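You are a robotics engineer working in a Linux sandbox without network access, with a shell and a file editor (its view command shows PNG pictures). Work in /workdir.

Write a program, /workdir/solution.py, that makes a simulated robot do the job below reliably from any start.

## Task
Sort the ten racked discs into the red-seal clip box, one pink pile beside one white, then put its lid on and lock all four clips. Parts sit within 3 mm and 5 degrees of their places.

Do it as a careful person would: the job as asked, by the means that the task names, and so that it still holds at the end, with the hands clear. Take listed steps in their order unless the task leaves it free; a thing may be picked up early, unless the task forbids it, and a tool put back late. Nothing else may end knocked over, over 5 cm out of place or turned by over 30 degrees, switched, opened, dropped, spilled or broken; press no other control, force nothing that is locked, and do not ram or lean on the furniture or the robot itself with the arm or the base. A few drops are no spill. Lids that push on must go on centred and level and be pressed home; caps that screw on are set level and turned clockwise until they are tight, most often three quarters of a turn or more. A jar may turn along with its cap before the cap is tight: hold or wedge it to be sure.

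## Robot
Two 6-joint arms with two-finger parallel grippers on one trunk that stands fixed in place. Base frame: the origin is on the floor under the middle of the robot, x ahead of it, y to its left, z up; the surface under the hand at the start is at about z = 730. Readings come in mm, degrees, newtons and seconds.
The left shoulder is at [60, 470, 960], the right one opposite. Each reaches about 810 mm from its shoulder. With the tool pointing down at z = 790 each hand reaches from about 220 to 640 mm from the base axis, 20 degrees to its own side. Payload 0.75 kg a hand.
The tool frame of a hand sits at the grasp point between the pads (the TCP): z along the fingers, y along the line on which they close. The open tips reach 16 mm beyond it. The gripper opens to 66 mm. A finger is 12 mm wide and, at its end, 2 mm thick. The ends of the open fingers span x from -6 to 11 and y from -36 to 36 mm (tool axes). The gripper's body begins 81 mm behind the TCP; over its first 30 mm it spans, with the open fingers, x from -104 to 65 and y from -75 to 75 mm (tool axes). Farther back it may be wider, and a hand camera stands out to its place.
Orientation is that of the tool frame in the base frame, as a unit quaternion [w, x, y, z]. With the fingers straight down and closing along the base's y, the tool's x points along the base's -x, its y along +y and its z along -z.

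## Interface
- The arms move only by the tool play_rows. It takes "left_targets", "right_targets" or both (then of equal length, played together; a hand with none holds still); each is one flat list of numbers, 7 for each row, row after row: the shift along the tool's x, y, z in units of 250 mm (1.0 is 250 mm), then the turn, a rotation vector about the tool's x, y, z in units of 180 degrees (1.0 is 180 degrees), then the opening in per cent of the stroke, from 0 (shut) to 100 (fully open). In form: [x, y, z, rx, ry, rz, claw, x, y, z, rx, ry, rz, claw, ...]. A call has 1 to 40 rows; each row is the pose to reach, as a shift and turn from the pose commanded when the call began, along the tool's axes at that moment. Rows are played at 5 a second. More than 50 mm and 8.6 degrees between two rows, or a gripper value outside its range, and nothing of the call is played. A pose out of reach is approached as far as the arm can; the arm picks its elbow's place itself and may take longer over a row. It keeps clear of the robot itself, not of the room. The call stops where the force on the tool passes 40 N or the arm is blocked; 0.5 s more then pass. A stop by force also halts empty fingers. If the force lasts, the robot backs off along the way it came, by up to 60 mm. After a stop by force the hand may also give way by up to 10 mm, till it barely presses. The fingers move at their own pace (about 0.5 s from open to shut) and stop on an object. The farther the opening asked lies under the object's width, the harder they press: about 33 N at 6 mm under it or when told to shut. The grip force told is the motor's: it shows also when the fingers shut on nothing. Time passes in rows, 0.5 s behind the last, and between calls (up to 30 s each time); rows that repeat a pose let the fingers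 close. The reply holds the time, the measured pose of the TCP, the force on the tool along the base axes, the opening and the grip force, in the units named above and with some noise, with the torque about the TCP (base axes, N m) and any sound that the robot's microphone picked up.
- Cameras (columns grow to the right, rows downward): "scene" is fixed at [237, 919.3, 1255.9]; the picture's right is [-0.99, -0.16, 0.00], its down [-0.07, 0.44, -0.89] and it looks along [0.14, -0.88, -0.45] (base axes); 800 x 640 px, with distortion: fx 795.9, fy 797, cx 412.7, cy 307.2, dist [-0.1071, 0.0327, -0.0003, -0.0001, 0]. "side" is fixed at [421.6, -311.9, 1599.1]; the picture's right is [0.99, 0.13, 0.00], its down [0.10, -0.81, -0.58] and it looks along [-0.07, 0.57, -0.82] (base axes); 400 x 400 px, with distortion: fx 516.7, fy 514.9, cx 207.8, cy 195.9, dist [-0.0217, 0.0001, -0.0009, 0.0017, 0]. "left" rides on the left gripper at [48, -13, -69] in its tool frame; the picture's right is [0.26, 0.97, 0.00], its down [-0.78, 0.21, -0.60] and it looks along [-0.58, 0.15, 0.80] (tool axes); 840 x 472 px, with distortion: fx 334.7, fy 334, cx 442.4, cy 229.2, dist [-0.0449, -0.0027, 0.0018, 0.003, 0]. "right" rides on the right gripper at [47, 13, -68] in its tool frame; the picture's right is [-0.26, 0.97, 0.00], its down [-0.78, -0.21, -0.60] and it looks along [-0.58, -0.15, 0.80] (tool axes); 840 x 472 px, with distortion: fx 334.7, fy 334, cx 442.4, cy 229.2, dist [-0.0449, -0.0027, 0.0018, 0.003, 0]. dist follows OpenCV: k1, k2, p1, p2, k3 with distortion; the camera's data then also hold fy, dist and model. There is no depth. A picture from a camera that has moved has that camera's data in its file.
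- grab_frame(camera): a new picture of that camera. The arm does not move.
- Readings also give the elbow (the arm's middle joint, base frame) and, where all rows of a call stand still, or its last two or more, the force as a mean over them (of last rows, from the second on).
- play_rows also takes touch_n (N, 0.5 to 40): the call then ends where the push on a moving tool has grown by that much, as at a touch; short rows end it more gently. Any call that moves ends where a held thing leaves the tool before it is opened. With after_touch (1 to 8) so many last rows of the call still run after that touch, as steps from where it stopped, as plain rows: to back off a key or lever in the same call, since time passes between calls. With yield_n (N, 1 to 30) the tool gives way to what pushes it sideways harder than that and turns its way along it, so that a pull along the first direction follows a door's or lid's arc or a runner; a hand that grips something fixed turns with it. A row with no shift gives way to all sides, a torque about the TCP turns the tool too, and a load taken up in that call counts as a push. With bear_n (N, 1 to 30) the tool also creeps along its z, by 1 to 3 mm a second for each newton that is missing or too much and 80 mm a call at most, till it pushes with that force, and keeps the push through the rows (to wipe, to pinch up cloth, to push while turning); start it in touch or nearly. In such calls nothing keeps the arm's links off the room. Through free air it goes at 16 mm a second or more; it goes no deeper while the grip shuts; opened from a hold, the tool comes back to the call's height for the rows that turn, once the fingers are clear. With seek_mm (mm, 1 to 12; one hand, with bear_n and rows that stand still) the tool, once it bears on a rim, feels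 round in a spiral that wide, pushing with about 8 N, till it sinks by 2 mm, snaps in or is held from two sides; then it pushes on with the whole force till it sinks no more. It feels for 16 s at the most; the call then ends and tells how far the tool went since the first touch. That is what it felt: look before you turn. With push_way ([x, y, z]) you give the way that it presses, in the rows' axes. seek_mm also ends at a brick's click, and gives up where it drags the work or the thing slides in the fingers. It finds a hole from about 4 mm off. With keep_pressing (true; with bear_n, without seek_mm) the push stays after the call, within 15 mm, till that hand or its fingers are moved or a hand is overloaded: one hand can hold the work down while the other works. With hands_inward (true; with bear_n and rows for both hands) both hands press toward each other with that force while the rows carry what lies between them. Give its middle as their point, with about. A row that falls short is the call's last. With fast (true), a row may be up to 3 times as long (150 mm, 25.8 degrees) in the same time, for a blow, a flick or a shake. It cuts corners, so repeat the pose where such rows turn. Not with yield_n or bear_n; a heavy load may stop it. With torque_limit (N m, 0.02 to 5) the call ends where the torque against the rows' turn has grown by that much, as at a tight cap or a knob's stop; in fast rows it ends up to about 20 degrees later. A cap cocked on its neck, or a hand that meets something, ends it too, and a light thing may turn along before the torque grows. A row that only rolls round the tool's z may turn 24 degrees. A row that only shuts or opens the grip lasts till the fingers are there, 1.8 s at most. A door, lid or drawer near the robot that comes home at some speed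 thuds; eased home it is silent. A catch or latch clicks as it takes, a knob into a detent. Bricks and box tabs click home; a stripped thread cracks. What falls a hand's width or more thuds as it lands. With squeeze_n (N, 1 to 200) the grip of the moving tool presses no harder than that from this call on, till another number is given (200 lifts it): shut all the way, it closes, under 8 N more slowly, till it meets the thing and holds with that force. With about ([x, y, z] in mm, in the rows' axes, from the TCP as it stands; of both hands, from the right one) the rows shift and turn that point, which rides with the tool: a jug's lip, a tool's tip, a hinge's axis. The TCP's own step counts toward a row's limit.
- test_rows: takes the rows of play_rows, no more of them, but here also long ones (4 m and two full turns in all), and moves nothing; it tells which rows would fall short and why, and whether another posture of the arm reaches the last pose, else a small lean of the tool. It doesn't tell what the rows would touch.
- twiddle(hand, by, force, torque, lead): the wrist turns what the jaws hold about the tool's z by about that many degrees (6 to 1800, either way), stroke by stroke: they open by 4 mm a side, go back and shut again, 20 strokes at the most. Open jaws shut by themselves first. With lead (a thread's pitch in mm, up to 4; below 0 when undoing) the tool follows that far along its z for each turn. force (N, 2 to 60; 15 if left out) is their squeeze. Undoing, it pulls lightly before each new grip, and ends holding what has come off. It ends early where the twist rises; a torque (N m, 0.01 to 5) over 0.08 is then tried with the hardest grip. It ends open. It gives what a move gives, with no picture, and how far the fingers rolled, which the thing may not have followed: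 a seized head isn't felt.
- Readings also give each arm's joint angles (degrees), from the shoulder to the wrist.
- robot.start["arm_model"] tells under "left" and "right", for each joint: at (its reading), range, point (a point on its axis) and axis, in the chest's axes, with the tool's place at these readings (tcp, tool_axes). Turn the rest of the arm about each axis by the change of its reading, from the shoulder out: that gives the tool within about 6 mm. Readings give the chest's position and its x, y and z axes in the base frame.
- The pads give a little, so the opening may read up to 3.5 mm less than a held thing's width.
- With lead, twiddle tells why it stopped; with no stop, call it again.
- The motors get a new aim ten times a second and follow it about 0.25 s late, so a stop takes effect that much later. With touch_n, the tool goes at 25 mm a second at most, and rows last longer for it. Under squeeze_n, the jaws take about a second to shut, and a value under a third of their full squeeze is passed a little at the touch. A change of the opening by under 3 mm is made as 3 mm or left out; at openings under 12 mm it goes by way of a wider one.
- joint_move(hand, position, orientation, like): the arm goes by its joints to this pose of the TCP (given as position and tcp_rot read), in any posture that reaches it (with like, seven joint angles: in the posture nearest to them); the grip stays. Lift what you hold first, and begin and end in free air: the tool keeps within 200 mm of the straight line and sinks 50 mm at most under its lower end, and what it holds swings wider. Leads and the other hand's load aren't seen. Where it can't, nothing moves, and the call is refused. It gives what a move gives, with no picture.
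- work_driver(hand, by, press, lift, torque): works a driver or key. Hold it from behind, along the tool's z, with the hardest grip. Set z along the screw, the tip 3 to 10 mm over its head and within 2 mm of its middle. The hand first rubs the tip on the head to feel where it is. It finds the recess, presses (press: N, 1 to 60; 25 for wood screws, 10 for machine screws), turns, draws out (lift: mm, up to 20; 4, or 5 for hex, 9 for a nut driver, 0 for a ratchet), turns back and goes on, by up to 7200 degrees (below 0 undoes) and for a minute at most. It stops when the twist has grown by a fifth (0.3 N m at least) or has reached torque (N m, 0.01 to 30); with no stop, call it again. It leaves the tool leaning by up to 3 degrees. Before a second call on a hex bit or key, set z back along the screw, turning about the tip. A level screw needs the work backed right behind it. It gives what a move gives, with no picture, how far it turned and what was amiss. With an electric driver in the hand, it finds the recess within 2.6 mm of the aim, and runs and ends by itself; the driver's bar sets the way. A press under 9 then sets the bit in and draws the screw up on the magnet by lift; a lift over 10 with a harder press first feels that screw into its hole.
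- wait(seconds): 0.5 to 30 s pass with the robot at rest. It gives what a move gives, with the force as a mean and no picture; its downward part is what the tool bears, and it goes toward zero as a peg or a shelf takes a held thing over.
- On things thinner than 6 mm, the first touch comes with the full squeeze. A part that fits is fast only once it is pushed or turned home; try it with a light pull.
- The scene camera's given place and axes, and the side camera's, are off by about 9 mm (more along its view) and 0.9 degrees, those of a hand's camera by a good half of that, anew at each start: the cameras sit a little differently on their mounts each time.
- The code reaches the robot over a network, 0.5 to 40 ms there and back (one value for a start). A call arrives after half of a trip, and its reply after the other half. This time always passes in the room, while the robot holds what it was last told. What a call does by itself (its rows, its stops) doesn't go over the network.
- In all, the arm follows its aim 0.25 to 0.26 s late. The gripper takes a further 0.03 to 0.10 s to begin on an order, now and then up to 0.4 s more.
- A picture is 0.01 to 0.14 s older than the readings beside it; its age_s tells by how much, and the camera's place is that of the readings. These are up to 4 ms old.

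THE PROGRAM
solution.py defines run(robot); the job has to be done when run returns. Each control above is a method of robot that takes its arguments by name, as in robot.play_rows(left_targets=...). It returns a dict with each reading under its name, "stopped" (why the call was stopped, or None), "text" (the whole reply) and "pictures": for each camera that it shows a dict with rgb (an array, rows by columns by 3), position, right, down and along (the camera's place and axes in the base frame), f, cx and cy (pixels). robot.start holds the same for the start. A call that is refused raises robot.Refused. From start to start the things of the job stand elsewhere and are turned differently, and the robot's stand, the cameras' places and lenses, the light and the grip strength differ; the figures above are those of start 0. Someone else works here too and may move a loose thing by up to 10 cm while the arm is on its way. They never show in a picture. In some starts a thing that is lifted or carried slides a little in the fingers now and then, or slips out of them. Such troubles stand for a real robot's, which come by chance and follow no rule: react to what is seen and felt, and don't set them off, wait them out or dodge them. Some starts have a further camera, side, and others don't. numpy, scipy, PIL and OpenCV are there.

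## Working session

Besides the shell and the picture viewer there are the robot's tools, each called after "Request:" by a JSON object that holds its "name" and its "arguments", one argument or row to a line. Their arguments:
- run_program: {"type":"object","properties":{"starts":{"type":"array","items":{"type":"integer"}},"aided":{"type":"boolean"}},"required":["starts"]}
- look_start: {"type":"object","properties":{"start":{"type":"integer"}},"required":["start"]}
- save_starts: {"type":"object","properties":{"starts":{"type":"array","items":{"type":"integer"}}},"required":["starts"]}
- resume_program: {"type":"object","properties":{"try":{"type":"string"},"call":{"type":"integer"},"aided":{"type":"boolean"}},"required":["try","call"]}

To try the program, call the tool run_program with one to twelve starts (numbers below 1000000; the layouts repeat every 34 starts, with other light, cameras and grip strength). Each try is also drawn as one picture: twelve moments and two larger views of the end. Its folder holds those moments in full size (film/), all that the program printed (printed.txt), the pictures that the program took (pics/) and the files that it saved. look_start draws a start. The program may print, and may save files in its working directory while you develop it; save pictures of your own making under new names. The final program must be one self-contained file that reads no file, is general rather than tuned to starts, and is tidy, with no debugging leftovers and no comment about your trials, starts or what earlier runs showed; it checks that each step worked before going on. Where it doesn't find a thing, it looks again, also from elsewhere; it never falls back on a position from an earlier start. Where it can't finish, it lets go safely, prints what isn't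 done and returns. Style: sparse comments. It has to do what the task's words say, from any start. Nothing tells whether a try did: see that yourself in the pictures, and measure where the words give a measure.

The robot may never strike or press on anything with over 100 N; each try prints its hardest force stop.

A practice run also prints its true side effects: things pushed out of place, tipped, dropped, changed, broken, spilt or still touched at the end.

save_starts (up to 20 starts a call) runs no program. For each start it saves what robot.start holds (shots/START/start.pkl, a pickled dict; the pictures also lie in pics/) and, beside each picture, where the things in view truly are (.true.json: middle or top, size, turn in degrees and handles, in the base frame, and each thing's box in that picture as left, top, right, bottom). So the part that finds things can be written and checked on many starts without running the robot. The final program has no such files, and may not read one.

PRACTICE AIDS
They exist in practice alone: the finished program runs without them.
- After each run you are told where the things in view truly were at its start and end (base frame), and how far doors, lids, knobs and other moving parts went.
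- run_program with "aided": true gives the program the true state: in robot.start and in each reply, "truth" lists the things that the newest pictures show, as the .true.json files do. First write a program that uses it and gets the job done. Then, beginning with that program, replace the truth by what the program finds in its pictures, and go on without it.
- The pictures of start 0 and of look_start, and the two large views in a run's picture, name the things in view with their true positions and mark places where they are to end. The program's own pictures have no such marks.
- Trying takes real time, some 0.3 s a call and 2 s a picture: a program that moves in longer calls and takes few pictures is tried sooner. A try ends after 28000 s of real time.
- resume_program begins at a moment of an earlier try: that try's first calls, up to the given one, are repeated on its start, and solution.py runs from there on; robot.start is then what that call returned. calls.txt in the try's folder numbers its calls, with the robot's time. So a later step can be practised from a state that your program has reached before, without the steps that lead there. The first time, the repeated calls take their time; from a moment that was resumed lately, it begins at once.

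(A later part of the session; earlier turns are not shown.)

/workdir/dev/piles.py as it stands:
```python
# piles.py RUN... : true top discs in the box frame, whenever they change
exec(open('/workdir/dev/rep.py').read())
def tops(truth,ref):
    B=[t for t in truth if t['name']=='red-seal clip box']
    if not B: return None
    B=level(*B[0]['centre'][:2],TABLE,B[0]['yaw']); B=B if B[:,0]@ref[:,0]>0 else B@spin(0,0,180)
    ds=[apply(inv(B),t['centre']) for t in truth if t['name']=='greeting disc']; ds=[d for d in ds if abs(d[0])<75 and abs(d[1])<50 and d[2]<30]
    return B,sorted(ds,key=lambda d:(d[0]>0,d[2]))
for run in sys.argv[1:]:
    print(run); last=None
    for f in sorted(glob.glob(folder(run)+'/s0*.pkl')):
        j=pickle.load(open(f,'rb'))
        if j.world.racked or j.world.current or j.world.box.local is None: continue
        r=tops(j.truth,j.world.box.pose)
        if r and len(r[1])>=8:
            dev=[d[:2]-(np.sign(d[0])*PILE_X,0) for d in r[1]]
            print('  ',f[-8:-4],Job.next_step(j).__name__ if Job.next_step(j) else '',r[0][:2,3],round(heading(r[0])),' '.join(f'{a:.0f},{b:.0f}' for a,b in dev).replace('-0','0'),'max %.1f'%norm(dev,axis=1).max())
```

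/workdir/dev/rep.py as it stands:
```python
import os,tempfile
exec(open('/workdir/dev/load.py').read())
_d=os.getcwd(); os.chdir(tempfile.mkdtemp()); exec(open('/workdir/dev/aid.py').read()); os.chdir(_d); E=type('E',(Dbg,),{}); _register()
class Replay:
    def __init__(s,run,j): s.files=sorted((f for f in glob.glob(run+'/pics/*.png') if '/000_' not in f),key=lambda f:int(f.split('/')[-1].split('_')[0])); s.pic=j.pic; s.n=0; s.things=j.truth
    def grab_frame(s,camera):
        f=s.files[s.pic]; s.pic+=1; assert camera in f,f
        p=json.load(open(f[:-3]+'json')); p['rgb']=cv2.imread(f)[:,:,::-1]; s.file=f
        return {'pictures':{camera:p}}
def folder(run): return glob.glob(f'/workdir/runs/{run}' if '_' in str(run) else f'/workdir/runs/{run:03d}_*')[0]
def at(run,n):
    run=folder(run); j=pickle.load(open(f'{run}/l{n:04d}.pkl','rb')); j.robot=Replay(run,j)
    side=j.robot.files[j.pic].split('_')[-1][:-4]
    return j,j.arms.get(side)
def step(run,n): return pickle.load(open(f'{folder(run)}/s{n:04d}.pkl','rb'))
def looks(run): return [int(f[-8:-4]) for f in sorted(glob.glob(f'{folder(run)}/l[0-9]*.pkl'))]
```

Request:
{"name": "run_program", "arguments": {
  "starts": [152,153,154,155,156,157,158,159,160,161,162,163],
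  "aided": true
}}

```text
start 152: the program ran to its end; ended at 705 s after 562 calls; force stops 0; side effects: none; picture: runs/096_start152/film.png
truly, at the start (base frame, mm): red-seal clip box middle [327.0, -34.0, 760.0], turned 20.0 degrees; greeting disc middle [244.0, 202.0, 775.0], turned -95.0 degrees; greeting disc middle [280.0, 199.0, 775.0], turned -95.0 degrees; greeting disc middle [316.0, 195.0, 775.0], turned -95.0 degrees; greeting disc middle [352.0, 192.0, 775.0], turned -95.0 degrees; greeting disc middle [387.0, 189.0, 775.0], turned -95.0 degrees; greeting disc middle [324.0, -233.0, 775.0], turned -87.0 degrees; greeting disc middle [360.0, -231.0, 775.0], turned -87.0 degrees; greeting disc middle [396.0, -229.0, 775.0], turned -87.0 degrees; greeting disc middle [432.0, -226.0, 775.0], turned -87.0 degrees; greeting disc middle [468.0, -224.0, 775.0], turned -87.0 degrees; red-seal lid middle [511.0, -45.0, 776.0], turned -103.0 degrees; disc rack middle [396.0, -229.0, 744.0], turned -87.0 degrees; disc rack middle [316.0, 195.0, 744.0], turned -95.0 degrees; red lid four-dot clip middle [447.0, -31.0, 780.0], turned to 0.0 degrees (shut 90.0, open 0.0); red lid one-dot clip middle [490.0, -135.0, 780.0], turned to 0.0 degrees (shut 90.0, open 0.0)
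truly, at the end (base frame, mm): red-seal clip box middle [325.0, -39.0, 760.0], turned 23.0 degrees; greeting disc middle [358.0, -25.0, 734.0], turned -74.0 degrees; greeting disc middle [292.0, -52.0, 733.0], turned -59.0 degrees; greeting disc middle [357.0, -26.0, 736.0], turned -74.0 degrees; greeting disc middle [358.0, -25.0, 733.0], turned -74.0 degrees; greeting disc middle [291.0, -51.0, 735.0], turned -59.0 degrees; greeting disc middle [292.0, -52.0, 736.0], turned -59.0 degrees; greeting disc middle [358.0, -25.0, 740.0], turned -75.0 degrees; greeting disc middle [292.0, -53.0, 737.0], turned -60.0 degrees; greeting disc middle [358.0, -25.0, 739.0], turned -74.0 degrees; greeting disc middle [357.0, -26.0, 737.0], turned -75.0 degrees; red-seal lid middle [325.0, -38.0, 792.0], turned -157.0 degrees; disc rack middle [403.0, -228.0, 744.0], turned -86.0 degrees; disc rack middle [319.0, 195.0, 744.0], turned -95.0 degrees
truly, parts that move: red lid four-dot clip turns from 90 (shut) to 0 (open) degrees: 0 at the start, 0 to 90 on the way, 90 at the end; red lid one-dot clip turns from 90 (shut) to 0 (open) degrees: 0 at the start, 0 to 90 on the way, 90 at the end; red lid three-dot clip turns from 90 (shut) to 0 (open) degrees: 0 at the start, 0 to 90 on the way, 90 at the end; red lid two-dot clip turns from 90 (shut) to 0 (open) degrees: 0 at the start, 0 to 90 on the way, 90 at the end

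start 153: the program ran to its end; ended at 731 s after 591 calls; force stops 0; side effects: none; picture: runs/096_start153/film.png
truly, at the start (base frame, mm): red-seal clip box middle [358.0, 193.0, 760.0], turned -84.0 degrees; greeting disc middle [265.0, 352.0, 775.0], turned -75.0 degrees; greeting disc middle [300.0, 361.0, 775.0], turned -75.0 degrees; greeting disc middle [335.0, 371.0, 775.0], turned -75.0 degrees; greeting disc middle [370.0, 380.0, 775.0], turned -75.0 degrees; greeting disc middle [404.0, 389.0, 775.0], turned -75.0 degrees; greeting disc middle [261.0, 45.0, 775.0], turned -98.0 degrees; greeting disc middle [296.0, 40.0, 775.0], turned -98.0 degrees; greeting disc middle [332.0, 35.0, 775.0], turned -98.0 degrees; greeting disc middle [368.0, 30.0, 775.0], turned -98.0 degrees; greeting disc middle [403.0, 25.0, 775.0], turned -98.0 degrees; red-seal lid middle [493.0, 197.0, 776.0], turned -84.0 degrees; disc rack middle [332.0, 35.0, 744.0], turned -98.0 degrees; red lid four-dot clip middle [429.0, 191.0, 780.0], turned to 0.0 degrees (shut 90.0, open 0.0); red lid one-dot clip middle [503.0, 105.0, 780.0], turned to 0.0 degrees (shut 90.0, open 0.0); disc rack middle [335.0, 371.0, 744.0], turned -75.0 degrees
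truly, at the end (base frame, mm): red-seal clip box middle [356.0, 197.0, 760.0], turned -85.0 degrees; greeting disc middle [351.0, 232.0, 734.0], turned -2.0 degrees; greeting disc middle [359.0, 161.0, 734.0], turned 17.0 degrees; greeting disc middle [353.0, 233.0, 737.0], turned -1.0 degrees; greeting disc middle [353.0, 232.0, 733.0], turned -1.0 degrees; greeting disc middle [359.0, 163.0, 736.0], turned 16.0 degrees; greeting disc middle [359.0, 161.0, 733.0], turned 15.0 degrees; greeting disc middle [351.0, 230.0, 739.0], turned -3.0 degrees; greeting disc middle [352.0, 161.0, 739.0], turned 10.0 degrees; greeting disc middle [353.0, 230.0, 736.0], turned -1.0 degrees; greeting disc middle [352.0, 230.0, 740.0], turned -2.0 degrees; red-seal lid middle [356.0, 197.0, 792.0], turned -85.0 degrees; disc rack middle [334.0, 369.0, 744.0], turned -75.0 degrees; red lid three-dot clip middle [348.0, 279.0, 785.0], turned to 90.0 degrees (shut 90.0, open 0.0); red lid four-dot clip middle [301.0, 192.0, 785.0], turned to 90.0 degrees (shut 90.0, open 0.0); red lid two-dot clip middle [411.0, 202.0, 785.0], turned to 90.0 degrees (shut 90.0, open 0.0)
truly, parts that move: red lid four-dot clip turns from 90 (shut) to 0 (open) degrees: 0 at the start, 0 to 90 on the way, 90 at the end; red lid one-dot clip turns from 90 (shut) to 0 (open) degrees: 0 at the start, 0 to 90 on the way, 90 at the end; red lid three-dot clip turns from 90 (shut) to 0 (open) degrees: 0 at the start, 0 to 90 on the way, 90 at the end; red lid two-dot clip turns from 90 (shut) to 0 (open) degrees: 0 at the start, 0 to 90 on the way, 90 at the end

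start 154: the program ran to its end; ended at 808 s after 618 calls; force stops 0; side effects: none; picture: runs/096_start154/film.png
truly, at the start (base frame, mm): red-seal clip box middle [400.0, 172.0, 760.0], turned 60.0 degrees; greeting disc middle [344.0, 351.0, 775.0], turned -94.0 degrees; greeting disc middle [380.0, 349.0, 775.0], turned -94.0 degrees; greeting disc middle [416.0, 347.0, 775.0], turned -94.0 degrees; greeting disc middle [452.0, 344.0, 775.0], turned -94.0 degrees; greeting disc middle [488.0, 342.0, 775.0], turned -94.0 degrees; greeting disc middle [371.0, -83.0, 775.0], turned -116.0 degrees; greeting disc middle [403.0, -98.0, 775.0], turned -116.0 degrees; greeting disc middle [436.0, -114.0, 775.0], turned -116.0 degrees; greeting disc middle [468.0, -130.0, 775.0], turned -116.0 degrees; greeting disc middle [500.0, -146.0, 775.0], turned -116.0 degrees; red-seal lid middle [585.0, 112.0, 776.0], turned -88.0 degrees; red lid four-dot clip middle [520.0, 110.0, 780.0], turned to 0.0 degrees (shut 90.0, open 0.0); disc rack middle [416.0, 347.0, 744.0], turned -94.0 degrees; red lid three-dot clip middle [583.0, 205.0, 780.0], turned to 0.0 degrees (shut 90.0, open 0.0); disc rack middle [436.0, -114.0, 744.0], turned -116.0 degrees
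truly, at the end (base frame, mm): red-seal clip box middle [400.0, 172.0, 760.0], turned 60.0 degrees; greeting disc middle [417.0, 202.0, 734.0], turned -38.0 degrees; greeting disc middle [381.0, 141.0, 735.0], turned -22.0 degrees; greeting disc middle [417.0, 201.0, 736.0], turned -38.0 degrees; greeting disc middle [417.0, 202.0, 733.0], turned -37.0 degrees; greeting disc middle [381.0, 141.0, 733.0], turned -22.0 degrees; greeting disc middle [381.0, 142.0, 737.0], turned -69.0 degrees; greeting disc middle [418.0, 201.0, 740.0], turned -157.0 degrees; greeting disc middle [381.0, 141.0, 736.0], turned 97.0 degrees; greeting disc middle [417.0, 202.0, 737.0], turned -158.0 degrees; greeting disc middle [417.0, 202.0, 739.0], turned -157.0 degrees; red-seal lid middle [400.0, 172.0, 792.0], turned 60.0 degrees; disc rack middle [410.0, 348.0, 744.0], turned -93.0 degrees; red lid two-dot clip middle [352.0, 200.0, 785.0], turned to 90.0 degrees (shut 90.0, open 0.0); red lid one-dot clip middle [442.0, 243.0, 785.0], turned to 90.0 degrees (shut 90.0, open 0.0)
truly, parts that move: red lid four-dot clip turns from 90 (shut) to 0 (open) degrees: 0 at the start, 0 to 90 on the way, 90 at the end; red lid three-dot clip turns from 90 (shut) to 0 (open) degrees: 0 at the start, 0 to 90 on the way, 90 at the end; red lid one-dot clip turns from 90 (shut) to 0 (open) degrees: 0 at the start, 0 to 90 on the way, 90 at the end; red lid two-dot clip turns from 90 (shut) to 0 (open) degrees: 0 at the start, 0 to 90 on the way, 90 at the end

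start 155: the program ran to its end; ended at 735 s after 560 calls; force stops 0; side effects: none; picture: runs/096_start155/film.png
truly, at the start (base frame, mm): red-seal clip box middle [318.0, 47.0, 760.0], turned -7.0 degrees; greeting disc middle [223.0, 238.0, 775.0], turned -91.0 degrees; greeting disc middle [259.0, 238.0, 775.0], turned -91.0 degrees; greeting disc middle [295.0, 237.0, 775.0], turned -91.0 degrees; greeting disc middle [331.0, 236.0, 775.0], turned -91.0 degrees; greeting disc middle [367.0, 235.0, 775.0], turned -91.0 degrees; greeting disc middle [389.0, -159.0, 775.0], turned -110.0 degrees; greeting disc middle [423.0, -171.0, 775.0], turned -110.0 degrees; greeting disc middle [457.0, -184.0, 775.0], turned -110.0 degrees; greeting disc middle [490.0, -196.0, 775.0], turned -110.0 degrees; greeting disc middle [524.0, -208.0, 775.0], turned -110.0 degrees; red-seal lid middle [494.0, 68.0, 776.0], turned -85.0 degrees; red lid three-dot clip middle [485.0, 160.0, 780.0], turned to 0.0 degrees (shut 90.0, open 0.0); red lid four-dot clip middle [429.0, 62.0, 780.0], turned to 0.0 degrees (shut 90.0, open 0.0); disc rack middle [295.0, 237.0, 744.0], turned -91.0 degrees; lid block middle [494.0, 68.0, 752.0], turned -85.0 degrees
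truly, at the end (base frame, mm): red-seal clip box middle [321.0, 61.0, 760.0], turned -5.0 degrees; greeting disc middle [288.0, 72.0, 735.0], turned -85.0 degrees; greeting disc middle [357.0, 63.0, 733.0], turned -104.0 degrees; greeting disc middle [286.0, 72.0, 736.0], turned -87.0 degrees; greeting disc middle [287.0, 71.0, 733.0], turned -86.0 degrees; greeting disc middle [356.0, 65.0, 734.0], turned -102.0 degrees; greeting disc middle [357.0, 65.0, 736.0], turned -99.0 degrees; greeting disc middle [285.0, 70.0, 738.0], turned -88.0 degrees; greeting disc middle [356.0, 49.0, 737.0], turned -103.0 degrees; greeting disc middle [285.0, 71.0, 739.0], turned -72.0 degrees; greeting disc middle [286.0, 72.0, 740.0], turned 61.0 degrees; red-seal lid middle [321.0, 61.0, 792.0], turned -5.0 degrees; disc rack middle [294.0, 237.0, 744.0], turned -91.0 degrees
truly, parts that move: red lid three-dot clip turns from 90 (shut) to 0 (open) degrees: 0 at the start, 0 to 90 on the way, 90 at the end; red lid four-dot clip turns from 90 (shut) to 0 (open) degrees: 0 at the start, 0 to 90 on the way, 90 at the end; red lid one-dot clip turns from 90 (shut) to 0 (open) degrees: 0 at the start, 0 to 90 on the way, 90 at the end; red lid two-dot clip turns from 90 (shut) to 0 (open) degrees: 0 at the start, 0 to 90 on the way, 90 at the end
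Trying again: the box was lost from sight

start 156: the program ran to its end; ended at 782 s after 620 calls; force stops 0; side effects: none; picture: runs/096_start156/film.png
truly, at the start (base frame, mm): red-seal clip box middle [352.0, 151.0, 760.0], turned -81.0 degrees; greeting disc middle [352.0, 358.0, 775.0], turned -95.0 degrees; greeting disc middle [388.0, 355.0, 775.0], turned -95.0 degrees; greeting disc middle [424.0, 352.0, 775.0], turned -95.0 degrees; greeting disc middle [460.0, 349.0, 775.0], turned -95.0 degrees; greeting disc middle [496.0, 345.0, 775.0], turned -95.0 degrees; greeting disc middle [296.0, 0.0, 775.0], turned -90.0 degrees; greeting disc middle [332.0, 0.0, 775.0], turned -90.0 degrees; greeting disc middle [368.0, 0.0, 775.0], turned -90.0 degrees; greeting disc middle [404.0, 0.0, 775.0], turned -90.0 degrees; greeting disc middle [440.0, -1.0, 775.0], turned -90.0 degrees; red-seal lid middle [487.0, 164.0, 776.0], turned -81.0 degrees; disc rack middle [368.0, 0.0, 744.0], turned -90.0 degrees; red lid one-dot clip middle [502.0, 72.0, 780.0], turned to 0.0 degrees (shut 90.0, open 0.0); red lid four-dot clip middle [423.0, 153.0, 780.0], turned to 0.0 degrees (shut 90.0, open 0.0); red lid three-dot clip middle [472.0, 255.0, 780.0], turned to 0.0 degrees (shut 90.0, open 0.0)
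truly, at the end (base frame, mm): red-seal clip box middle [345.0, 152.0, 760.0], turned -71.0 degrees; greeting disc middle [330.0, 182.0, 733.0], turned -151.0 degrees; greeting disc middle [355.0, 117.0, 736.0], turned -166.0 degrees; greeting disc middle [330.0, 182.0, 736.0], turned -151.0 degrees; greeting disc middle [331.0, 182.0, 734.0], turned -152.0 degrees; greeting disc middle [355.0, 117.0, 734.0], turned 58.0 degrees; greeting disc middle [353.0, 116.0, 737.0], turned 27.0 degrees; greeting disc middle [331.0, 182.0, 739.0], turned 25.0 degrees; greeting disc middle [357.0, 118.0, 733.0], turned 15.0 degrees; greeting disc middle [331.0, 182.0, 737.0], turned 25.0 degrees; greeting disc middle [330.0, 182.0, 740.0], turned 33.0 degrees; red-seal lid middle [345.0, 152.0, 792.0], turned -71.0 degrees; red lid three-dot clip middle [319.0, 230.0, 785.0], turned to 90.0 degrees (shut 90.0, open 0.0); disc rack middle [426.0, 352.0, 744.0], turned -95.0 degrees
truly, parts that move: red lid one-dot clip turns from 90 (shut) to 0 (open) degrees: 0 at the start, 0 to 90 on the way, 90 at the end; red lid four-dot clip turns from 90 (shut) to 0 (open) degrees: 0 at the start, 0 to 90 on the way, 90 at the end; red lid three-dot clip turns from 90 (shut) to 0 (open) degrees: 0 at the start, 0 to 90 on the way, 90 at the end; red lid two-dot clip turns from 90 (shut) to 0 (open) degrees: 0 at the start, 0 to 90 on the way, 90 at the end

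start 157: the program ran to its end; ended at 876 s after 681 calls; force stops 0; side effects: none; picture: runs/096_start157/film.png
truly, at the start (base frame, mm): red-seal clip box middle [311.0, 50.0, 760.0], turned 148.0 degrees; greeting disc middle [349.0, 252.0, 775.0], turned -111.0 degrees; greeting disc middle [382.0, 239.0, 775.0], turned -111.0 degrees; greeting disc middle [416.0, 226.0, 775.0], turned -111.0 degrees; greeting disc middle [449.0, 212.0, 775.0], turned -111.0 degrees; greeting disc middle [483.0, 199.0, 775.0], turned -111.0 degrees; greeting disc middle [339.0, -179.0, 775.0], turned -64.0 degrees; greeting disc middle [371.0, -163.0, 775.0], turned -64.0 degrees; greeting disc middle [404.0, -147.0, 775.0], turned -64.0 degrees; greeting disc middle [436.0, -131.0, 775.0], turned -64.0 degrees; greeting disc middle [468.0, -115.0, 775.0], turned -64.0 degrees; red-seal lid middle [489.0, 40.0, 776.0], turned -91.0 degrees; red lid three-dot clip middle [491.0, 133.0, 780.0], turned to 0.0 degrees (shut 90.0, open 0.0); disc rack middle [416.0, 226.0, 744.0], turned -111.0 degrees; red lid four-dot clip middle [424.0, 42.0, 780.0], turned to 0.0 degrees (shut 90.0, open 0.0); disc rack middle [404.0, -147.0, 744.0], turned -64.0 degrees
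truly, at the end (base frame, mm): red-seal clip box middle [348.0, 90.0, 760.0], turned 167.0 degrees; greeting disc middle [314.0, 103.0, 733.0], turned -105.0 degrees; greeting disc middle [380.0, 79.0, 733.0], turned -117.0 degrees; greeting disc middle [314.0, 103.0, 736.0], turned -103.0 degrees; greeting disc middle [314.0, 103.0, 734.0], turned -105.0 degrees; greeting disc middle [380.0, 80.0, 736.0], turned -117.0 degrees; greeting disc middle [379.0, 77.0, 735.0], turned -74.0 degrees; greeting disc middle [314.0, 103.0, 737.0], turned -145.0 degrees; greeting disc middle [380.0, 76.0, 737.0], turned -78.0 degrees; greeting disc middle [315.0, 105.0, 739.0], turned -152.0 degrees; greeting disc middle [319.0, 103.0, 740.0], turned -148.0 degrees; red-seal lid middle [348.0, 90.0, 792.0], turned 167.0 degrees
truly, parts that move: red lid three-dot clip turns from 90 (shut) to 0 (open) degrees: 0 at the start, 0 to 90 on the way, 90 at the end; red lid four-dot clip turns from 90 (shut) to 0 (open) degrees: 0 at the start, 0 to 90 on the way, 90 at the end; red lid one-dot clip turns from 90 (shut) to 0 (open) degrees: 0 at the start, 0 to 90 on the way, 90 at the end; red lid two-dot clip turns from 90 (shut) to 0 (open) degrees: 0 at the start, 0 to 90 on the way, 90 at the end
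Trying again: a clip did not click
Trying again: a clip did not click
Trying again: a clip did not click
Trying again: a clip did not click
Not done: 1 of the clips are not locked.

start 158: the program ran to its end; ended at 738 s after 594 calls; force stops 0; side effects: none; picture: runs/096_start158/film.png
truly, at the start (base frame, mm): red-seal clip box middle [318.0, 154.0, 760.0], turned -137.0 degrees; greeting disc middle [250.0, 364.0, 775.0], turned -89.0 degrees; greeting disc middle [286.0, 365.0, 775.0], turned -89.0 degrees; greeting disc middle [322.0, 365.0, 775.0], turned -89.0 degrees; greeting disc middle [358.0, 365.0, 775.0], turned -89.0 degrees; greeting disc middle [394.0, 366.0, 775.0], turned -89.0 degrees; greeting disc middle [351.0, -27.0, 775.0], turned -95.0 degrees; greeting disc middle [387.0, -30.0, 775.0], turned -95.0 degrees; greeting disc middle [423.0, -33.0, 775.0], turned -95.0 degrees; greeting disc middle [459.0, -36.0, 775.0], turned -95.0 degrees; greeting disc middle [495.0, -39.0, 775.0], turned -95.0 degrees; red-seal lid middle [489.0, 143.0, 776.0], turned -104.0 degrees; disc rack middle [423.0, -33.0, 744.0], turned -95.0 degrees; red lid one-dot clip middle [467.0, 53.0, 780.0], turned to 0.0 degrees (shut 90.0, open 0.0); red lid four-dot clip middle [426.0, 158.0, 780.0], turned to 0.0 degrees (shut 90.0, open 0.0); red lid three-dot clip middle [510.0, 233.0, 780.0], turned to 0.0 degrees (shut 90.0, open 0.0)
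truly, at the end (base frame, mm): red-seal clip box middle [318.0, 153.0, 760.0], turned -135.0 degrees; greeting disc middle [344.0, 178.0, 733.0], turned -52.0 degrees; greeting disc middle [292.0, 128.0, 736.0], turned -37.0 degrees; greeting disc middle [343.0, 179.0, 736.0], turned -52.0 degrees; greeting disc middle [343.0, 178.0, 734.0], turned -52.0 degrees; greeting disc middle [293.0, 127.0, 733.0], turned -38.0 degrees; greeting disc middle [293.0, 128.0, 739.0], turned -57.0 degrees; greeting disc middle [342.0, 179.0, 737.0], turned -21.0 degrees; greeting disc middle [293.0, 128.0, 735.0], turned -59.0 degrees; greeting disc middle [340.0, 178.0, 739.0], turned -22.0 degrees; greeting disc middle [343.0, 179.0, 740.0], turned 158.0 degrees; red-seal lid middle [318.0, 153.0, 792.0], turned 45.0 degrees; disc rack middle [326.0, 365.0, 744.0], turned -89.0 degrees; red lid two-dot clip middle [278.0, 192.0, 785.0], turned to 90.0 degrees (shut 90.0, open 0.0); red lid one-dot clip middle [376.0, 212.0, 785.0], turned to 90.0 degrees (shut 90.0, open 0.0)
truly, parts that move: red lid one-dot clip turns from 90 (shut) to 0 (open) degrees: 0 at the start, 0 to 90 on the way, 90 at the end; red lid four-dot clip turns from 90 (shut) to 0 (open) degrees: 0 at the start, 0 to 90 on the way, 90 at the end; red lid three-dot clip turns from 90 (shut) to 0 (open) degrees: 0 at the start, 0 to 90 on the way, 90 at the end; red lid two-dot clip turns from 90 (shut) to 0 (open) degrees: 0 at the start, 0 to 90 on the way, 90 at the end

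start 159: the program ran to its end; ended at 762 s after 601 calls; force stops 0; side effects: none; picture: runs/096_start159/film.png
truly, at the start (base frame, mm): red-seal clip box middle [306.0, 213.0, 760.0], turned -107.0 degrees; greeting disc middle [282.0, 457.0, 775.0], turned -99.0 degrees; greeting disc middle [317.0, 451.0, 775.0], turned -99.0 degrees; greeting disc middle [353.0, 445.0, 775.0], turned -99.0 degrees; greeting disc middle [388.0, 439.0, 775.0], turned -99.0 degrees; greeting disc middle [424.0, 433.0, 775.0], turned -99.0 degrees; greeting disc middle [304.0, -52.0, 775.0], turned -84.0 degrees; greeting disc middle [340.0, -48.0, 775.0], turned -84.0 degrees; greeting disc middle [376.0, -44.0, 775.0], turned -84.0 degrees; greeting disc middle [411.0, -40.0, 775.0], turned -84.0 degrees; greeting disc middle [447.0, -36.0, 775.0], turned -84.0 degrees; red-seal lid middle [481.0, 185.0, 776.0], turned -111.0 degrees; disc rack middle [376.0, -44.0, 744.0], turned -84.0 degrees; red lid one-dot clip middle [449.0, 99.0, 780.0], turned to 0.0 degrees (shut 90.0, open 0.0); red lid four-dot clip middle [421.0, 208.0, 780.0], turned to 0.0 degrees (shut 90.0, open 0.0); lid block middle [481.0, 185.0, 752.0], turned -111.0 degrees
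truly, at the end (base frame, mm): red-seal clip box middle [303.0, 215.0, 760.0], turned -106.0 degrees; greeting disc middle [313.0, 249.0, 734.0], turned 172.0 degrees; greeting disc middle [293.0, 181.0, 733.0], turned 157.0 degrees; greeting disc middle [313.0, 249.0, 736.0], turned 171.0 degrees; greeting disc middle [314.0, 249.0, 733.0], turned 172.0 degrees; greeting disc middle [293.0, 180.0, 736.0], turned 156.0 degrees; greeting disc middle [293.0, 181.0, 735.0], turned -16.0 degrees; greeting disc middle [313.0, 249.0, 739.0], turned -7.0 degrees; greeting disc middle [293.0, 181.0, 737.0], turned -29.0 degrees; greeting disc middle [313.0, 249.0, 737.0], turned -4.0 degrees; greeting disc middle [313.0, 250.0, 740.0], turned -7.0 degrees; red-seal lid middle [303.0, 215.0, 792.0], turned 74.0 degrees; red lid one-dot clip middle [325.0, 295.0, 785.0], turned to 90.0 degrees (shut 90.0, open 0.0); disc rack middle [354.0, 445.0, 744.0], turned -98.0 degrees; red lid two-dot clip middle [249.0, 230.0, 785.0], turned to 90.0 degrees (shut 90.0, open 0.0); red lid four-dot clip middle [356.0, 200.0, 785.0], turned to 90.0 degrees (shut 90.0, open 0.0)
truly, parts that move: red lid one-dot clip turns from 90 (shut) to 0 (open) degrees: 0 at the start, 0 to 90 on the way, 90 at the end; red lid four-dot clip turns from 90 (shut) to 0 (open) degrees: 0 at the start, 0 to 90 on the way, 90 at the end; red lid three-dot clip turns from 90 (shut) to 0 (open) degrees: 0 at the start, 0 to 90 on the way, 90 at the end; red lid two-dot clip turns from 90 (shut) to 0 (open) degrees: 0 at the start, 0 to 90 on the way, 90 at the end

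start 160: the program ran to its end; ended at 773 s after 601 calls; force stops 0; side effects: none; picture: runs/096_start160/film.png
truly, at the start (base frame, mm): red-seal clip box middle [298.0, 48.0, 760.0], turned -57.0 degrees; greeting disc middle [356.0, 212.0, 775.0], turned -53.0 degrees; greeting disc middle [385.0, 234.0, 775.0], turned -53.0 degrees; greeting disc middle [413.0, 256.0, 775.0], turned -53.0 degrees; greeting disc middle [442.0, 278.0, 775.0], turned -53.0 degrees; greeting disc middle [471.0, 300.0, 775.0], turned -53.0 degrees; greeting disc middle [245.0, -145.0, 775.0], turned -87.0 degrees; greeting disc middle [281.0, -143.0, 775.0], turned -87.0 degrees; greeting disc middle [317.0, -141.0, 775.0], turned -87.0 degrees; greeting disc middle [353.0, -140.0, 775.0], turned -87.0 degrees; greeting disc middle [389.0, -138.0, 775.0], turned -87.0 degrees; red-seal lid middle [484.0, 56.0, 776.0], turned -93.0 degrees; disc rack middle [317.0, -141.0, 744.0], turned -87.0 degrees; red lid four-dot clip middle [419.0, 59.0, 780.0], turned to 0.0 degrees (shut 90.0, open 0.0); red lid three-dot clip middle [488.0, 149.0, 780.0], turned to 0.0 degrees (shut 90.0, open 0.0); red lid one-dot clip middle [480.0, -36.0, 780.0], turned to 0.0 degrees (shut 90.0, open 0.0)
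truly, at the end (base frame, mm): red-seal clip box middle [293.0, 36.0, 760.0], turned -58.0 degrees; greeting disc middle [275.0, 65.0, 734.0], turned -142.0 degrees; greeting disc middle [312.0, 5.0, 733.0], turned 40.0 degrees; greeting disc middle [274.0, 67.0, 736.0], turned -141.0 degrees; greeting disc middle [274.0, 67.0, 733.0], turned -141.0 degrees; greeting disc middle [312.0, 6.0, 736.0], turned 39.0 degrees; greeting disc middle [312.0, 6.0, 735.0], turned 9.0 degrees; greeting disc middle [274.0, 66.0, 739.0], turned -171.0 degrees; greeting disc middle [312.0, 6.0, 737.0], turned -126.0 degrees; greeting disc middle [274.0, 66.0, 737.0], turned -172.0 degrees; greeting disc middle [273.0, 66.0, 740.0], turned 178.0 degrees; red-seal lid middle [293.0, 36.0, 792.0], turned -58.0 degrees; disc rack middle [413.0, 254.0, 744.0], turned -53.0 degrees
truly, parts that move: red lid four-dot clip turns from 90 (shut) to 0 (open) degrees: 0 at the start, 0 to 90 on the way, 90 at the end; red lid three-dot clip turns from 90 (shut) to 0 (open) degrees: 0 at the start, 0 to 90 on the way, 90 at the end; red lid one-dot clip turns from 90 (shut) to 0 (open) degrees: 0 at the start, 0 to 90 on the way, 90 at the end; red lid two-dot clip turns from 90 (shut) to 0 (open) degrees: 0 at the start, 0 to 90 on the way, 90 at the end

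start 161: the program ran to its end; ended at 693 s after 569 calls; force stops 0; side effects: none; picture: runs/096_start161/film.png
truly, at the start (base frame, mm): red-seal clip box middle [325.0, 152.0, 760.0], turned 136.0 degrees; greeting disc middle [289.0, 365.0, 775.0], turned -83.0 degrees; greeting disc middle [325.0, 369.0, 775.0], turned -83.0 degrees; greeting disc middle [361.0, 374.0, 775.0], turned -83.0 degrees; greeting disc middle [396.0, 378.0, 775.0], turned -83.0 degrees; greeting disc middle [432.0, 382.0, 775.0], turned -83.0 degrees; greeting disc middle [259.0, -16.0, 775.0], turned -94.0 degrees; greeting disc middle [295.0, -18.0, 775.0], turned -94.0 degrees; greeting disc middle [331.0, -21.0, 775.0], turned -94.0 degrees; greeting disc middle [367.0, -24.0, 775.0], turned -94.0 degrees; greeting disc middle [403.0, -26.0, 775.0], turned -94.0 degrees; red-seal lid middle [503.0, 188.0, 776.0], turned -91.0 degrees; disc rack middle [361.0, 374.0, 744.0], turned -83.0 degrees; red lid three-dot clip middle [504.0, 280.0, 780.0], turned to 0.0 degrees (shut 90.0, open 0.0); disc rack middle [331.0, -21.0, 744.0], turned -94.0 degrees; red lid four-dot clip middle [438.0, 188.0, 780.0], turned to 0.0 degrees (shut 90.0, open 0.0)
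truly, at the end (base frame, mm): red-seal clip box middle [314.0, 148.0, 760.0], turned 144.0 degrees; greeting disc middle [287.0, 170.0, 734.0], turned -127.0 degrees; greeting disc middle [344.0, 129.0, 735.0], turned -138.0 degrees; greeting disc middle [286.0, 170.0, 737.0], turned -127.0 degrees; greeting disc middle [286.0, 170.0, 733.0], turned -127.0 degrees; greeting disc middle [344.0, 129.0, 736.0], turned -137.0 degrees; greeting disc middle [343.0, 128.0, 733.0], turned -139.0 degrees; greeting disc middle [286.0, 170.0, 736.0], turned -139.0 degrees; greeting disc middle [343.0, 128.0, 739.0], turned -132.0 degrees; greeting disc middle [287.0, 170.0, 739.0], turned -139.0 degrees; greeting disc middle [288.0, 169.0, 740.0], turned -146.0 degrees; red-seal lid middle [314.0, 148.0, 792.0], turned -36.0 degrees; disc rack middle [360.0, 374.0, 744.0], turned -83.0 degrees; red lid three-dot clip middle [248.0, 197.0, 785.0], turned to 90.0 degrees (shut 90.0, open 0.0); red lid two-dot clip middle [347.0, 193.0, 785.0], turned to 90.0 degrees (shut 90.0, open 0.0)
truly, parts that move: red lid three-dot clip turns from 90 (shut) to 0 (open) degrees: 0 at the start, 0 to 90 on the way, 90 at the end; red lid four-dot clip turns from 90 (shut) to 0 (open) degrees: 0 at the start, 0 to 90 on the way, 90 at the end; red lid one-dot clip turns from 90 (shut) to 0 (open) degrees: 0 at the start, 0 to 90 on the way, 90 at the end; red lid two-dot clip turns from 90 (shut) to 0 (open) degrees: 0 at the start, 0 to 90 on the way, 90 at the end

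start 162: the program ran to its end; ended at 745 s after 605 calls; force stops 0; side effects: none; picture: runs/096_start162/film.png
truly, at the start (base frame, mm): red-seal clip box middle [340.0, 207.0, 760.0], turned 117.0 degrees; greeting disc middle [258.0, 397.0, 775.0], turned -87.0 degrees; greeting disc middle [294.0, 398.0, 775.0], turned -87.0 degrees; greeting disc middle [330.0, 400.0, 775.0], turned -87.0 degrees; greeting disc middle [366.0, 402.0, 775.0], turned -87.0 degrees; greeting disc middle [402.0, 403.0, 775.0], turned -87.0 degrees; greeting disc middle [372.0, -50.0, 775.0], turned -88.0 degrees; greeting disc middle [408.0, -49.0, 775.0], turned -88.0 degrees; greeting disc middle [444.0, -48.0, 775.0], turned -88.0 degrees; greeting disc middle [480.0, -47.0, 775.0], turned -88.0 degrees; greeting disc middle [516.0, -46.0, 775.0], turned -88.0 degrees; red-seal lid middle [513.0, 184.0, 776.0], turned -108.0 degrees; disc rack middle [444.0, -48.0, 744.0], turned -88.0 degrees; red lid one-dot clip middle [485.0, 96.0, 780.0], turned to 0.0 degrees (shut 90.0, open 0.0); disc rack middle [330.0, 400.0, 744.0], turned -87.0 degrees; red lid three-dot clip middle [541.0, 272.0, 780.0], turned to 0.0 degrees (shut 90.0, open 0.0)
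truly, at the end (base frame, mm): red-seal clip box middle [338.0, 209.0, 760.0], turned 117.0 degrees; greeting disc middle [322.0, 241.0, 734.0], turned -145.0 degrees; greeting disc middle [353.0, 178.0, 733.0], turned -162.0 degrees; greeting disc middle [321.0, 241.0, 736.0], turned -146.0 degrees; greeting disc middle [320.0, 240.0, 733.0], turned -145.0 degrees; greeting disc middle [354.0, 177.0, 736.0], turned -160.0 degrees; greeting disc middle [353.0, 176.0, 737.0], turned 20.0 degrees; greeting disc middle [320.0, 240.0, 740.0], turned 50.0 degrees; greeting disc middle [353.0, 178.0, 735.0], turned 4.0 degrees; greeting disc middle [321.0, 240.0, 737.0], turned 171.0 degrees; greeting disc middle [322.0, 240.0, 739.0], turned 174.0 degrees; red-seal lid middle [338.0, 209.0, 792.0], turned -62.0 degrees; red lid three-dot clip middle [299.0, 282.0, 785.0], turned to 90.0 degrees (shut 90.0, open 0.0); disc rack middle [332.0, 401.0, 744.0], turned -87.0 degrees; red lid two-dot clip middle [386.0, 234.0, 785.0], turned to 90.0 degrees (shut 90.0, open 0.0); red lid four-dot clip middle [289.0, 183.0, 785.0], turned to 90.0 degrees (shut 90.0, open 0.0)
truly, parts that move: red lid one-dot clip turns from 90 (shut) to 0 (open) degrees: 0 at the start, 0 to 90 on the way, 90 at the end; red lid three-dot clip turns from 90 (shut) to 0 (open) degrees: 0 at the start, 0 to 90 on the way, 90 at the end; red lid four-dot clip turns from 90 (shut) to 0 (open) degrees: 0 at the start, 0 to 90 on the way, 90 at the end; red lid two-dot clip turns from 90 (shut) to 0 (open) degrees: 0 at the start, 0 to 90 on the way, 90 at the end

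start 163: the program ran to its end; ended at 976 s after 759 calls; force stops 0; side effects: none; picture: runs/096_start163/film.png
truly, at the start (base frame, mm): red-seal clip box middle [380.0, 75.0, 760.0], turned -81.0 degrees; greeting disc middle [446.0, 270.0, 775.0], turned -94.0 degrees; greeting disc middle [482.0, 268.0, 775.0], turned -94.0 degrees; greeting disc middle [518.0, 265.0, 775.0], turned -94.0 degrees; greeting disc middle [554.0, 263.0, 775.0], turned -94.0 degrees; greeting disc middle [590.0, 261.0, 775.0], turned -94.0 degrees; greeting disc middle [397.0, -111.0, 775.0], turned -102.0 degrees; greeting disc middle [433.0, -119.0, 775.0], turned -102.0 degrees; greeting disc middle [468.0, -126.0, 775.0], turned -102.0 degrees; greeting disc middle [503.0, -133.0, 775.0], turned -102.0 degrees; greeting disc middle [538.0, -140.0, 775.0], turned -102.0 degrees; red-seal lid middle [573.0, 60.0, 776.0], turned -83.0 degrees; disc rack middle [468.0, -126.0, 744.0], turned -102.0 degrees; red lid four-dot clip middle [509.0, 52.0, 780.0], turned to 0.0 degrees (shut 90.0, open 0.0); red lid one-dot clip middle [584.0, -32.0, 780.0], turned to 0.0 degrees (shut 90.0, open 0.0); red lid three-dot clip middle [562.0, 152.0, 780.0], turned to 0.0 degrees (shut 90.0, open 0.0)
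truly, at the end (base frame, mm): red-seal clip box middle [378.0, 77.0, 760.0], turned -82.0 degrees; greeting disc middle [373.0, 111.0, 734.0], turned -161.0 degrees; greeting disc middle [386.0, 42.0, 735.0], turned -177.0 degrees; greeting disc middle [373.0, 111.0, 733.0], turned -163.0 degrees; greeting disc middle [372.0, 111.0, 736.0], turned -162.0 degrees; greeting disc middle [385.0, 42.0, 733.0], turned 4.0 degrees; greeting disc middle [384.0, 41.0, 737.0], turned -57.0 degrees; greeting disc middle [378.0, 111.0, 737.0], turned -155.0 degrees; greeting disc middle [385.0, 41.0, 736.0], turned -58.0 degrees; greeting disc middle [373.0, 111.0, 740.0], turned -162.0 degrees; greeting disc middle [373.0, 111.0, 739.0], turned -7.0 degrees; red-seal lid middle [378.0, 77.0, 792.0], turned -82.0 degrees; red lid three-dot clip middle [366.0, 158.0, 785.0], turned to 90.0 degrees (shut 90.0, open 0.0)
truly, parts that move: red lid four-dot clip turns from 90 (shut) to 0 (open) degrees: 0 at the start, 0 to 90 on the way, 90 at the end; red lid one-dot clip turns from 90 (shut) to 0 (open) degrees: 0 at the start, 0 to 90 on the way, 90 at the end; red lid three-dot clip turns from 90 (shut) to 0 (open) degrees: 0 at the start, 0 to 90 on the way, 90 at the end; red lid two-dot clip turns from 90 (shut) to 0 (open) degrees: 0 at the start, 0 to 90 on the way, 90 at the end
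Trying again: the lid is not seated
```

```bash
cd /workdir; python3 dev/sumr.py 96
```

```text
096_start152 steps 32 #551 inspect t=673 misfit ['6.6', '3.5', '1.0'] heard ['snap', 'click', 'click', 'click', 'click']
     pick_l:1.6 lay_li(0mm 0d):1.6 seat_l(0mm 0d):1.6 lock_c(1mm 1d):1.7 lock_c(1mm 1d):1.2 lock_c(4mm 1d):1.2 lock_c(1mm 2d):1.9 inspec(2mm 0d):2.3
       0,-1 -1,0 -1,0 0,-1 1,0 0,0 -1,-1 -1,-1 1,0 1,0
       0,1 -1,2 0,1 -1,0 1,0 1,0 -1,-1 -1,-1 1,0 1,0
096_start153 steps 32 #579 inspect t=697 misfit ['3.3', '0.4', '0.7'] heard ['snap', 'click', 'click', 'click', 'click']
     pick_l:2.2 lay_li(0mm 0d):2.2 seat_l(0mm 0d):2.2 lock_c(2mm 1d):2.4 lock_c(2mm 0d):3.3 lock_c(2mm 0d):5.1 lock_c(1mm 0d):5.1 inspec(3mm 0d):7.1
       0,0 0,0 2,-1 0,2 1,-1 0,1 -2,0 1,0 -1,0 -1,-1
       -1,0 -1,0 1,0 0,7 0,0 0,2 -2,0 1,0 -2,2 -2,1
096_start154 steps 36 #606 inspect t=773 misfit ['0.4', '0.3'] heard ['snap', 'click', 'click', 'click', 'click']
     pick_l:2.4 lay_li(0mm 0d):2.4 seat_l(0mm 0d):2.4 lock_c(1mm 180d):2.1 lock_c(1mm 1d):2.2 lock_c(1mm 1d):2.1 lock_c(1mm 0d):2.1 inspec(1mm 0d):1.7
       -1,1 -1,1 -2,2 1,2 0,1 0,1 -1,0 0,1 0,1 0,-1
       1,0 1,0 2,0 1,0 1,0 1,1 1,-1 1,-1 1,-1 0,-1
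096_start155 steps 34 #548 inspect t=701 misfit ['3.5', '0.2'] heard ['snap', 'click', 'click', 'click', 'click']
     #369 lay_disc TROUBLE the box was lost from sight
     pick_l:9.0 lay_li(0mm 0d):9.0 seat_l(0mm 0d):9.0 lock_c(1mm 0d):8.9 lock_c(0mm 0d):8.9 lock_c(1mm 0d):8.9 lock_c(4mm 1d):8.5 lock_c(10mm 0d):8.6 inspec(9mm 1d):8.9
       0,-6 1,-7 0,-7 -1,9 0,-8 -1,-8 0,-9 0,-7 1,-8 1,-9
       0,-5 1,-7 0,-7 -1,9 -1,-7 -1,-8 1,-8 1,-6 1,-7 1,-8
096_start156 steps 32 #608 inspect t=749 misfit ['3.1', '3.5', '1.1', '0.3'] heard ['snap', 'click', 'click', 'click', 'click']
     pick_l:3.6 lay_li(0mm 0d):3.6 seat_l(0mm 0d):3.6 lock_c(2mm 1d):3.0 lock_c(2mm 0d):3.0 lock_c(10mm 9d):4.9 lock_c(1mm 1d):5.4 inspec(1mm 1d):4.9
       0,-4 1,-2 1,-2 0,0 0,0 0,-1 0,0 0,0 0,0 0,0
       -1,0 -1,2 -1,2 -1,4 -2,4 -2,3 -2,4 -2,3 -2,3 -2,4
096_start157 steps 37 #670 inspect t=846 misfit ['3.9', '2.9', '0.5', '0.8'] heard ['snap', 'click', 'click', 'click', 'click']
     #600 lock_clip TROUBLE a clip did not click
     #622 lock_clip TROUBLE a clip did not click
     #638 lock_clip TROUBLE a clip did not click
     #655 lock_clip TROUBLE a clip did not click
     pick_l:1.3 lay_li(0mm 0d):1.3 seat_l(0mm 0d):1.3 lock_c(2mm 180d):1.4 lock_c(14mm 21d):8.2 lock_c(1mm 0d):8.2 lock_c(3mm 1d):7.3 lock_c(19mm 0d):7.7 lock_c(11mm 1d):7.1 lock_c(29mm 0d):7.5 lock_c(7mm 1d):7.0 lock_c(5mm 2d):7.4 inspec(5mm 0d):7.4
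       -1,-1 0,0 -1,-1 0,1 1,0 0,-1 -1,0 0,-1 1,1 0,0
       -1,5 -1,5 -1,5 -1,5 0,7 4,6 -2,-4 -2,-6 -2,-3 -1,-6
096_start158 steps 32 #583 inspect t=706 misfit ['5.6', '3.3', '1.9', '0.8'] heard ['snap', 'click', 'click', 'click', 'click']
     pick_l:2.8 lay_li(0mm 0d):2.8 seat_l(0mm 0d):2.8 lock_c(2mm 179d):2.4 lock_c(3mm 0d):2.4 lock_c(1mm 1d):3.1 lock_c(1mm 0d):2.0 inspec(4mm 0d):3.0
       0,-1 0,-1 -1,-1 0,-1 1,-1 1,-1 1,1 0,1 -2,2 1,1
       -1,1 0,0 -1,-1 0,-1 2,-2 -1,-1 1,1 0,0 1,-1 0,0
096_start159 steps 32 #589 inspect t=726 misfit ['5.8', '3.6', '0.8', '0.6', '0.3'] heard ['snap', 'click', 'click', 'click', 'click']
     pick_l:1.4 lay_li(0mm 0d):1.4 seat_l(0mm 0d):1.4 lock_c(2mm 179d):1.7 lock_c(2mm 0d):2.3 lock_c(4mm 0d):1.7 lock_c(1mm 1d):1.9 inspec(2mm 1d):1.3
       0,0 0,0 0,0 0,0 0,-1 1,1 0,-1 0,-1 0,-1 1,0
       0,1 0,0 0,0 0,0 0,0 -1,0 0,0 0,0 1,0 0,0
096_start160 steps 32 #590 inspect t=741 misfit ['4.1', '1.4'] heard ['snap', 'click', 'click', 'click', 'click']
     pick_l:1.6 lay_li(0mm 0d):1.6 seat_l(0mm 0d):1.6 lock_c(1mm 0d):1.9 lock_c(11mm 2d):1.8 lock_c(1mm 0d):2.0 lock_c(1mm 0d):1.8 inspec(2mm 1d):1.3
       0,0 -1,0 -1,0 0,-1 0,0 -1,1 0,0 0,0 1,0 0,1
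       -1,0 0,0 0,0 0,0 1,0 -1,0 1,0 0,0 0,0 1,1
096_start161 steps 32 #558 inspect t=661 misfit ['0.6', '1.0', '1.2'] heard ['snap', 'click', 'click', 'click', 'click']
     pick_l:2.1 lay_li(0mm 0d):2.1 seat_l(0mm 0d):2.1 lock_c(0mm 0d):2.1 lock_c(2mm 1d):2.2 lock_c(1mm 0d):2.2 lock_c(12mm 9d):3.6 inspec(3mm 0d):2.6
       0,1 0,1 0,1 -1,-1 0,1 -1,0 0,1 1,0 -1,0 -2,0
       0,-1 0,-2 0,-2 0,-1 0,-1 -1,-2 0,-1 0,-1 -1,-2 -2,-2
096_start162 steps 33 #593 inspect t=712 misfit ['3.4', '0.8'] heard ['snap', 'click', 'click', 'click', 'click']
     pick_l:1.2 lay_li(0mm 0d):1.2 seat_l(0mm 0d):1.2 lock_c(1mm 0d):1.5 lock_c(1mm 0d):1.2 lock_c(1mm 1d):1.4 lock_c(3mm 1d):1.5 inspec(2mm 0d):2.0
       1,1 0,0 0,0 0,0 1,1 0,-1 0,0 0,0 0,0 0,1
       1,1 1,1 0,0 -1,2 0,2 0,0 1,1 0,1 0,0 0,2
096_start163 steps 37 #748 inspect t=945 misfit ['3.7', '3.4', '3.5', '3.3', '3.1', '6.2', '3.5', '0.6', '0.3'] heard ['snap', 'click', 'click', 'click', 'click']
     #553 seat_lid TROUBLE the lid is not seated
     pick_l:3.5 lay_li(0mm 0d):3.5 seat_l(0mm 0d):3.5 pick_l(1mm 0d):3.6 lay_li(3mm 2d):4.4 seat_l(0mm 0d):4.4 lock_c(1mm 0d):4.3 lock_c(0mm 1d):5.0 lock_c(1mm 1d):4.4 lock_c(3mm 2d):4.6 inspec(1mm 1d):5.0
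       0,2 0,1 0,2 0,3 0,1 0,1 0,1 0,-3 0,0 1,0
       0,-2 0,-3 -1,-2 -1,-1 -1,0 -1,0 -1,1 -2,-5 -1,0 -1,0
```

```bash
cd /workdir; grep -E "^==|true piles|TROUBLE|square|SKIP|est piles" runs/096_start155/log.txt | cut -c1-260 | sed -n 14,60p
```

```text
  true piles [-35.2  -0.3   3. ] [-33.  -2.   5.] [36.3 -0.6  3. ]
  est piles [array([35.7,  0.1]), array([-34. ,  -0.6])] 
== #130 next_disc t=162 wall=588,64,-0.6,s11 0.19 0.20 0.21 0.21 0.03 0.21 0.00
== #147 lay_disc t=180 wall=587,65,-0.5,s11 0.21 0.21 0.21 0.03 0.21 0.00 0.20
  true piles [-35.2  -0.3   3. ] [-33.  -2.   5.] [36.3 -0.6  3. ] [34.4 -0.8  5. ]T1
  est piles [array([34.8, -0.6]), array([-33.8,  -0.6])] 
== #166 next_disc t=202 wall=588,64,-0.5,s11 0.21 0.21 0.21 0.03 0.21 0.00
== #180 lay_disc t=218 wall=587,64,-0.5,s11 0.21 0.21 0.03 0.21 0.00 0.21
  true piles [-35.2  -0.3   3. ] [-33.  -2.   5.] [36.3 -0.6  3. ] [35.3 -0.7  5. ]T1 [36.3 -0.6  7. ]T1
  est piles [array([35. , -0.9]), array([-33.8,  -0.7])] 
== #198 next_disc t=240 wall=588,64,-0.6,s11 0.21 0.21 0.03 0.21 0.00
== #212 lay_disc t=259 wall=588,64,-0.5,s11 0.20 0.20 0.01 0.20 -0.01
  true piles [-35.2  -0.3   3. ] [-34.   -2.2   5. ] [-35.2  -0.3   6. ] [36.3 -0.6  3. ] [34.4 -0.8  5. ]T1 [36.3 -0.6  7. ]T1
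  est piles [array([35.1, -0.5]), array([-36. ,  -0.2])] 
== #233 next_disc t=284 wall=587,63,-0.6,s11 0.20 0.20 0.01 0.20
== #247 lay_disc t=300 wall=587,63,-0.7,s11 0.19 0.19 0.01 0.20
  true piles [-35.2  -0.3   3. ] [-34.   -2.2   5. ] [-36.2  -0.4   6. ] [35.5 -1.7  3. ] [34.5 -1.8  5. ]T1 [35.6 -2.7  7. ]T1 [36.2  0.4  8. ]T1
  est piles [array([35.7, -0.8]), array([-36.4,   0. ])] 
== #268 next_disc t=324 wall=587,63,-0.7,s11 0.19 0.19 0.01
== #282 lay_disc t=338 wall=587,63,-0.7,s11 0.19 0.01 0.19
  true piles [-35.2  -0.3   3. ] [-34.   -2.2   4. ] [-36.2  -0.4   6. ] [35.5 -1.7  3. ] [34.5 -1.8  5. ]T1 [35.6 -2.7  6. ]T1 [36.2  0.4  8. ]T1 [36.3 -0.6  9. ]T1
  est piles [array([36.1, -0.9]), array([-36.4,   0.1])] 
== #302 next_disc t=364 wall=587,64,-0.6,s11 0.19 0.01
== #318 next_disc t=386 wall=587,63,-0.6,s11 0.19 0.01
== #335 lay_disc t=412 wall=587,63,-0.6,s11 0.01 0.19
  true piles [-35.2  -0.3   3. ] [-34.   -2.2   4. ] [-36.2  -0.4   6. ] [35.5 -1.7  3. ] [34.5 -1.8  5. ]T1 [35.6 -2.7  6. ]T1 [36.2  0.4  8. ]T1 [36.3 -0.6  9. ]T1 [36.5 -1.6 10. ]T179
  est piles [array([36. , -1.5]), array([-36.4,   0.1])] 
== #355 next_disc t=440 wall=587,63,-0.6,s11 0.01
== #369 lay_disc t=456 wall=587,63,-0.6,s11 0.01
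  square 1 1
  square -1 1
  square -1 -1
TROUBLE the box was lost from sight
== #417 lay_disc t=506 wall=587,63,-0.6,s11 0.00
  true piles [-35.6  -6.1   3. ] [-34.5  -7.    4. ] [-35.5  -7.1   6. ] [-35.9   8.9   7. ] [34.8 -8.   3. ] [33.8 -8.1  5. ]T1 [34.9 -9.   6. ]T1 [35.7 -6.9  8. ]T1 [35.8 -7.9  9. ]T1 [35.9 -8.9 11. ]T179
  est piles [array([35.1, -5. ]), array([-35.1,  -5.7])] 
== #439 pick_lid t=534 wall=587,63,-0.7,s11 
== #457 lay_lid t=562 wall=587,62,-0.7,s11 
== #471 seat_lid t=581 wall=587,62,-0.6,s11 
== #493 lock_clip t=616 wall=587,62,-0.6,s11 
== #506 lock_clip t=633 wall=587,62,-0.7,s11 
== #520 lock_clip t=660 wall=587,62,-0.7,s11 
== #528 lock_clip t=676 wall=587,62,-0.7,s11 
== #535 lock_clip t=686 wall=587,62,-0.7,s11 
== #548 inspect t=701 wall=587,62,-0.7,s11 
```

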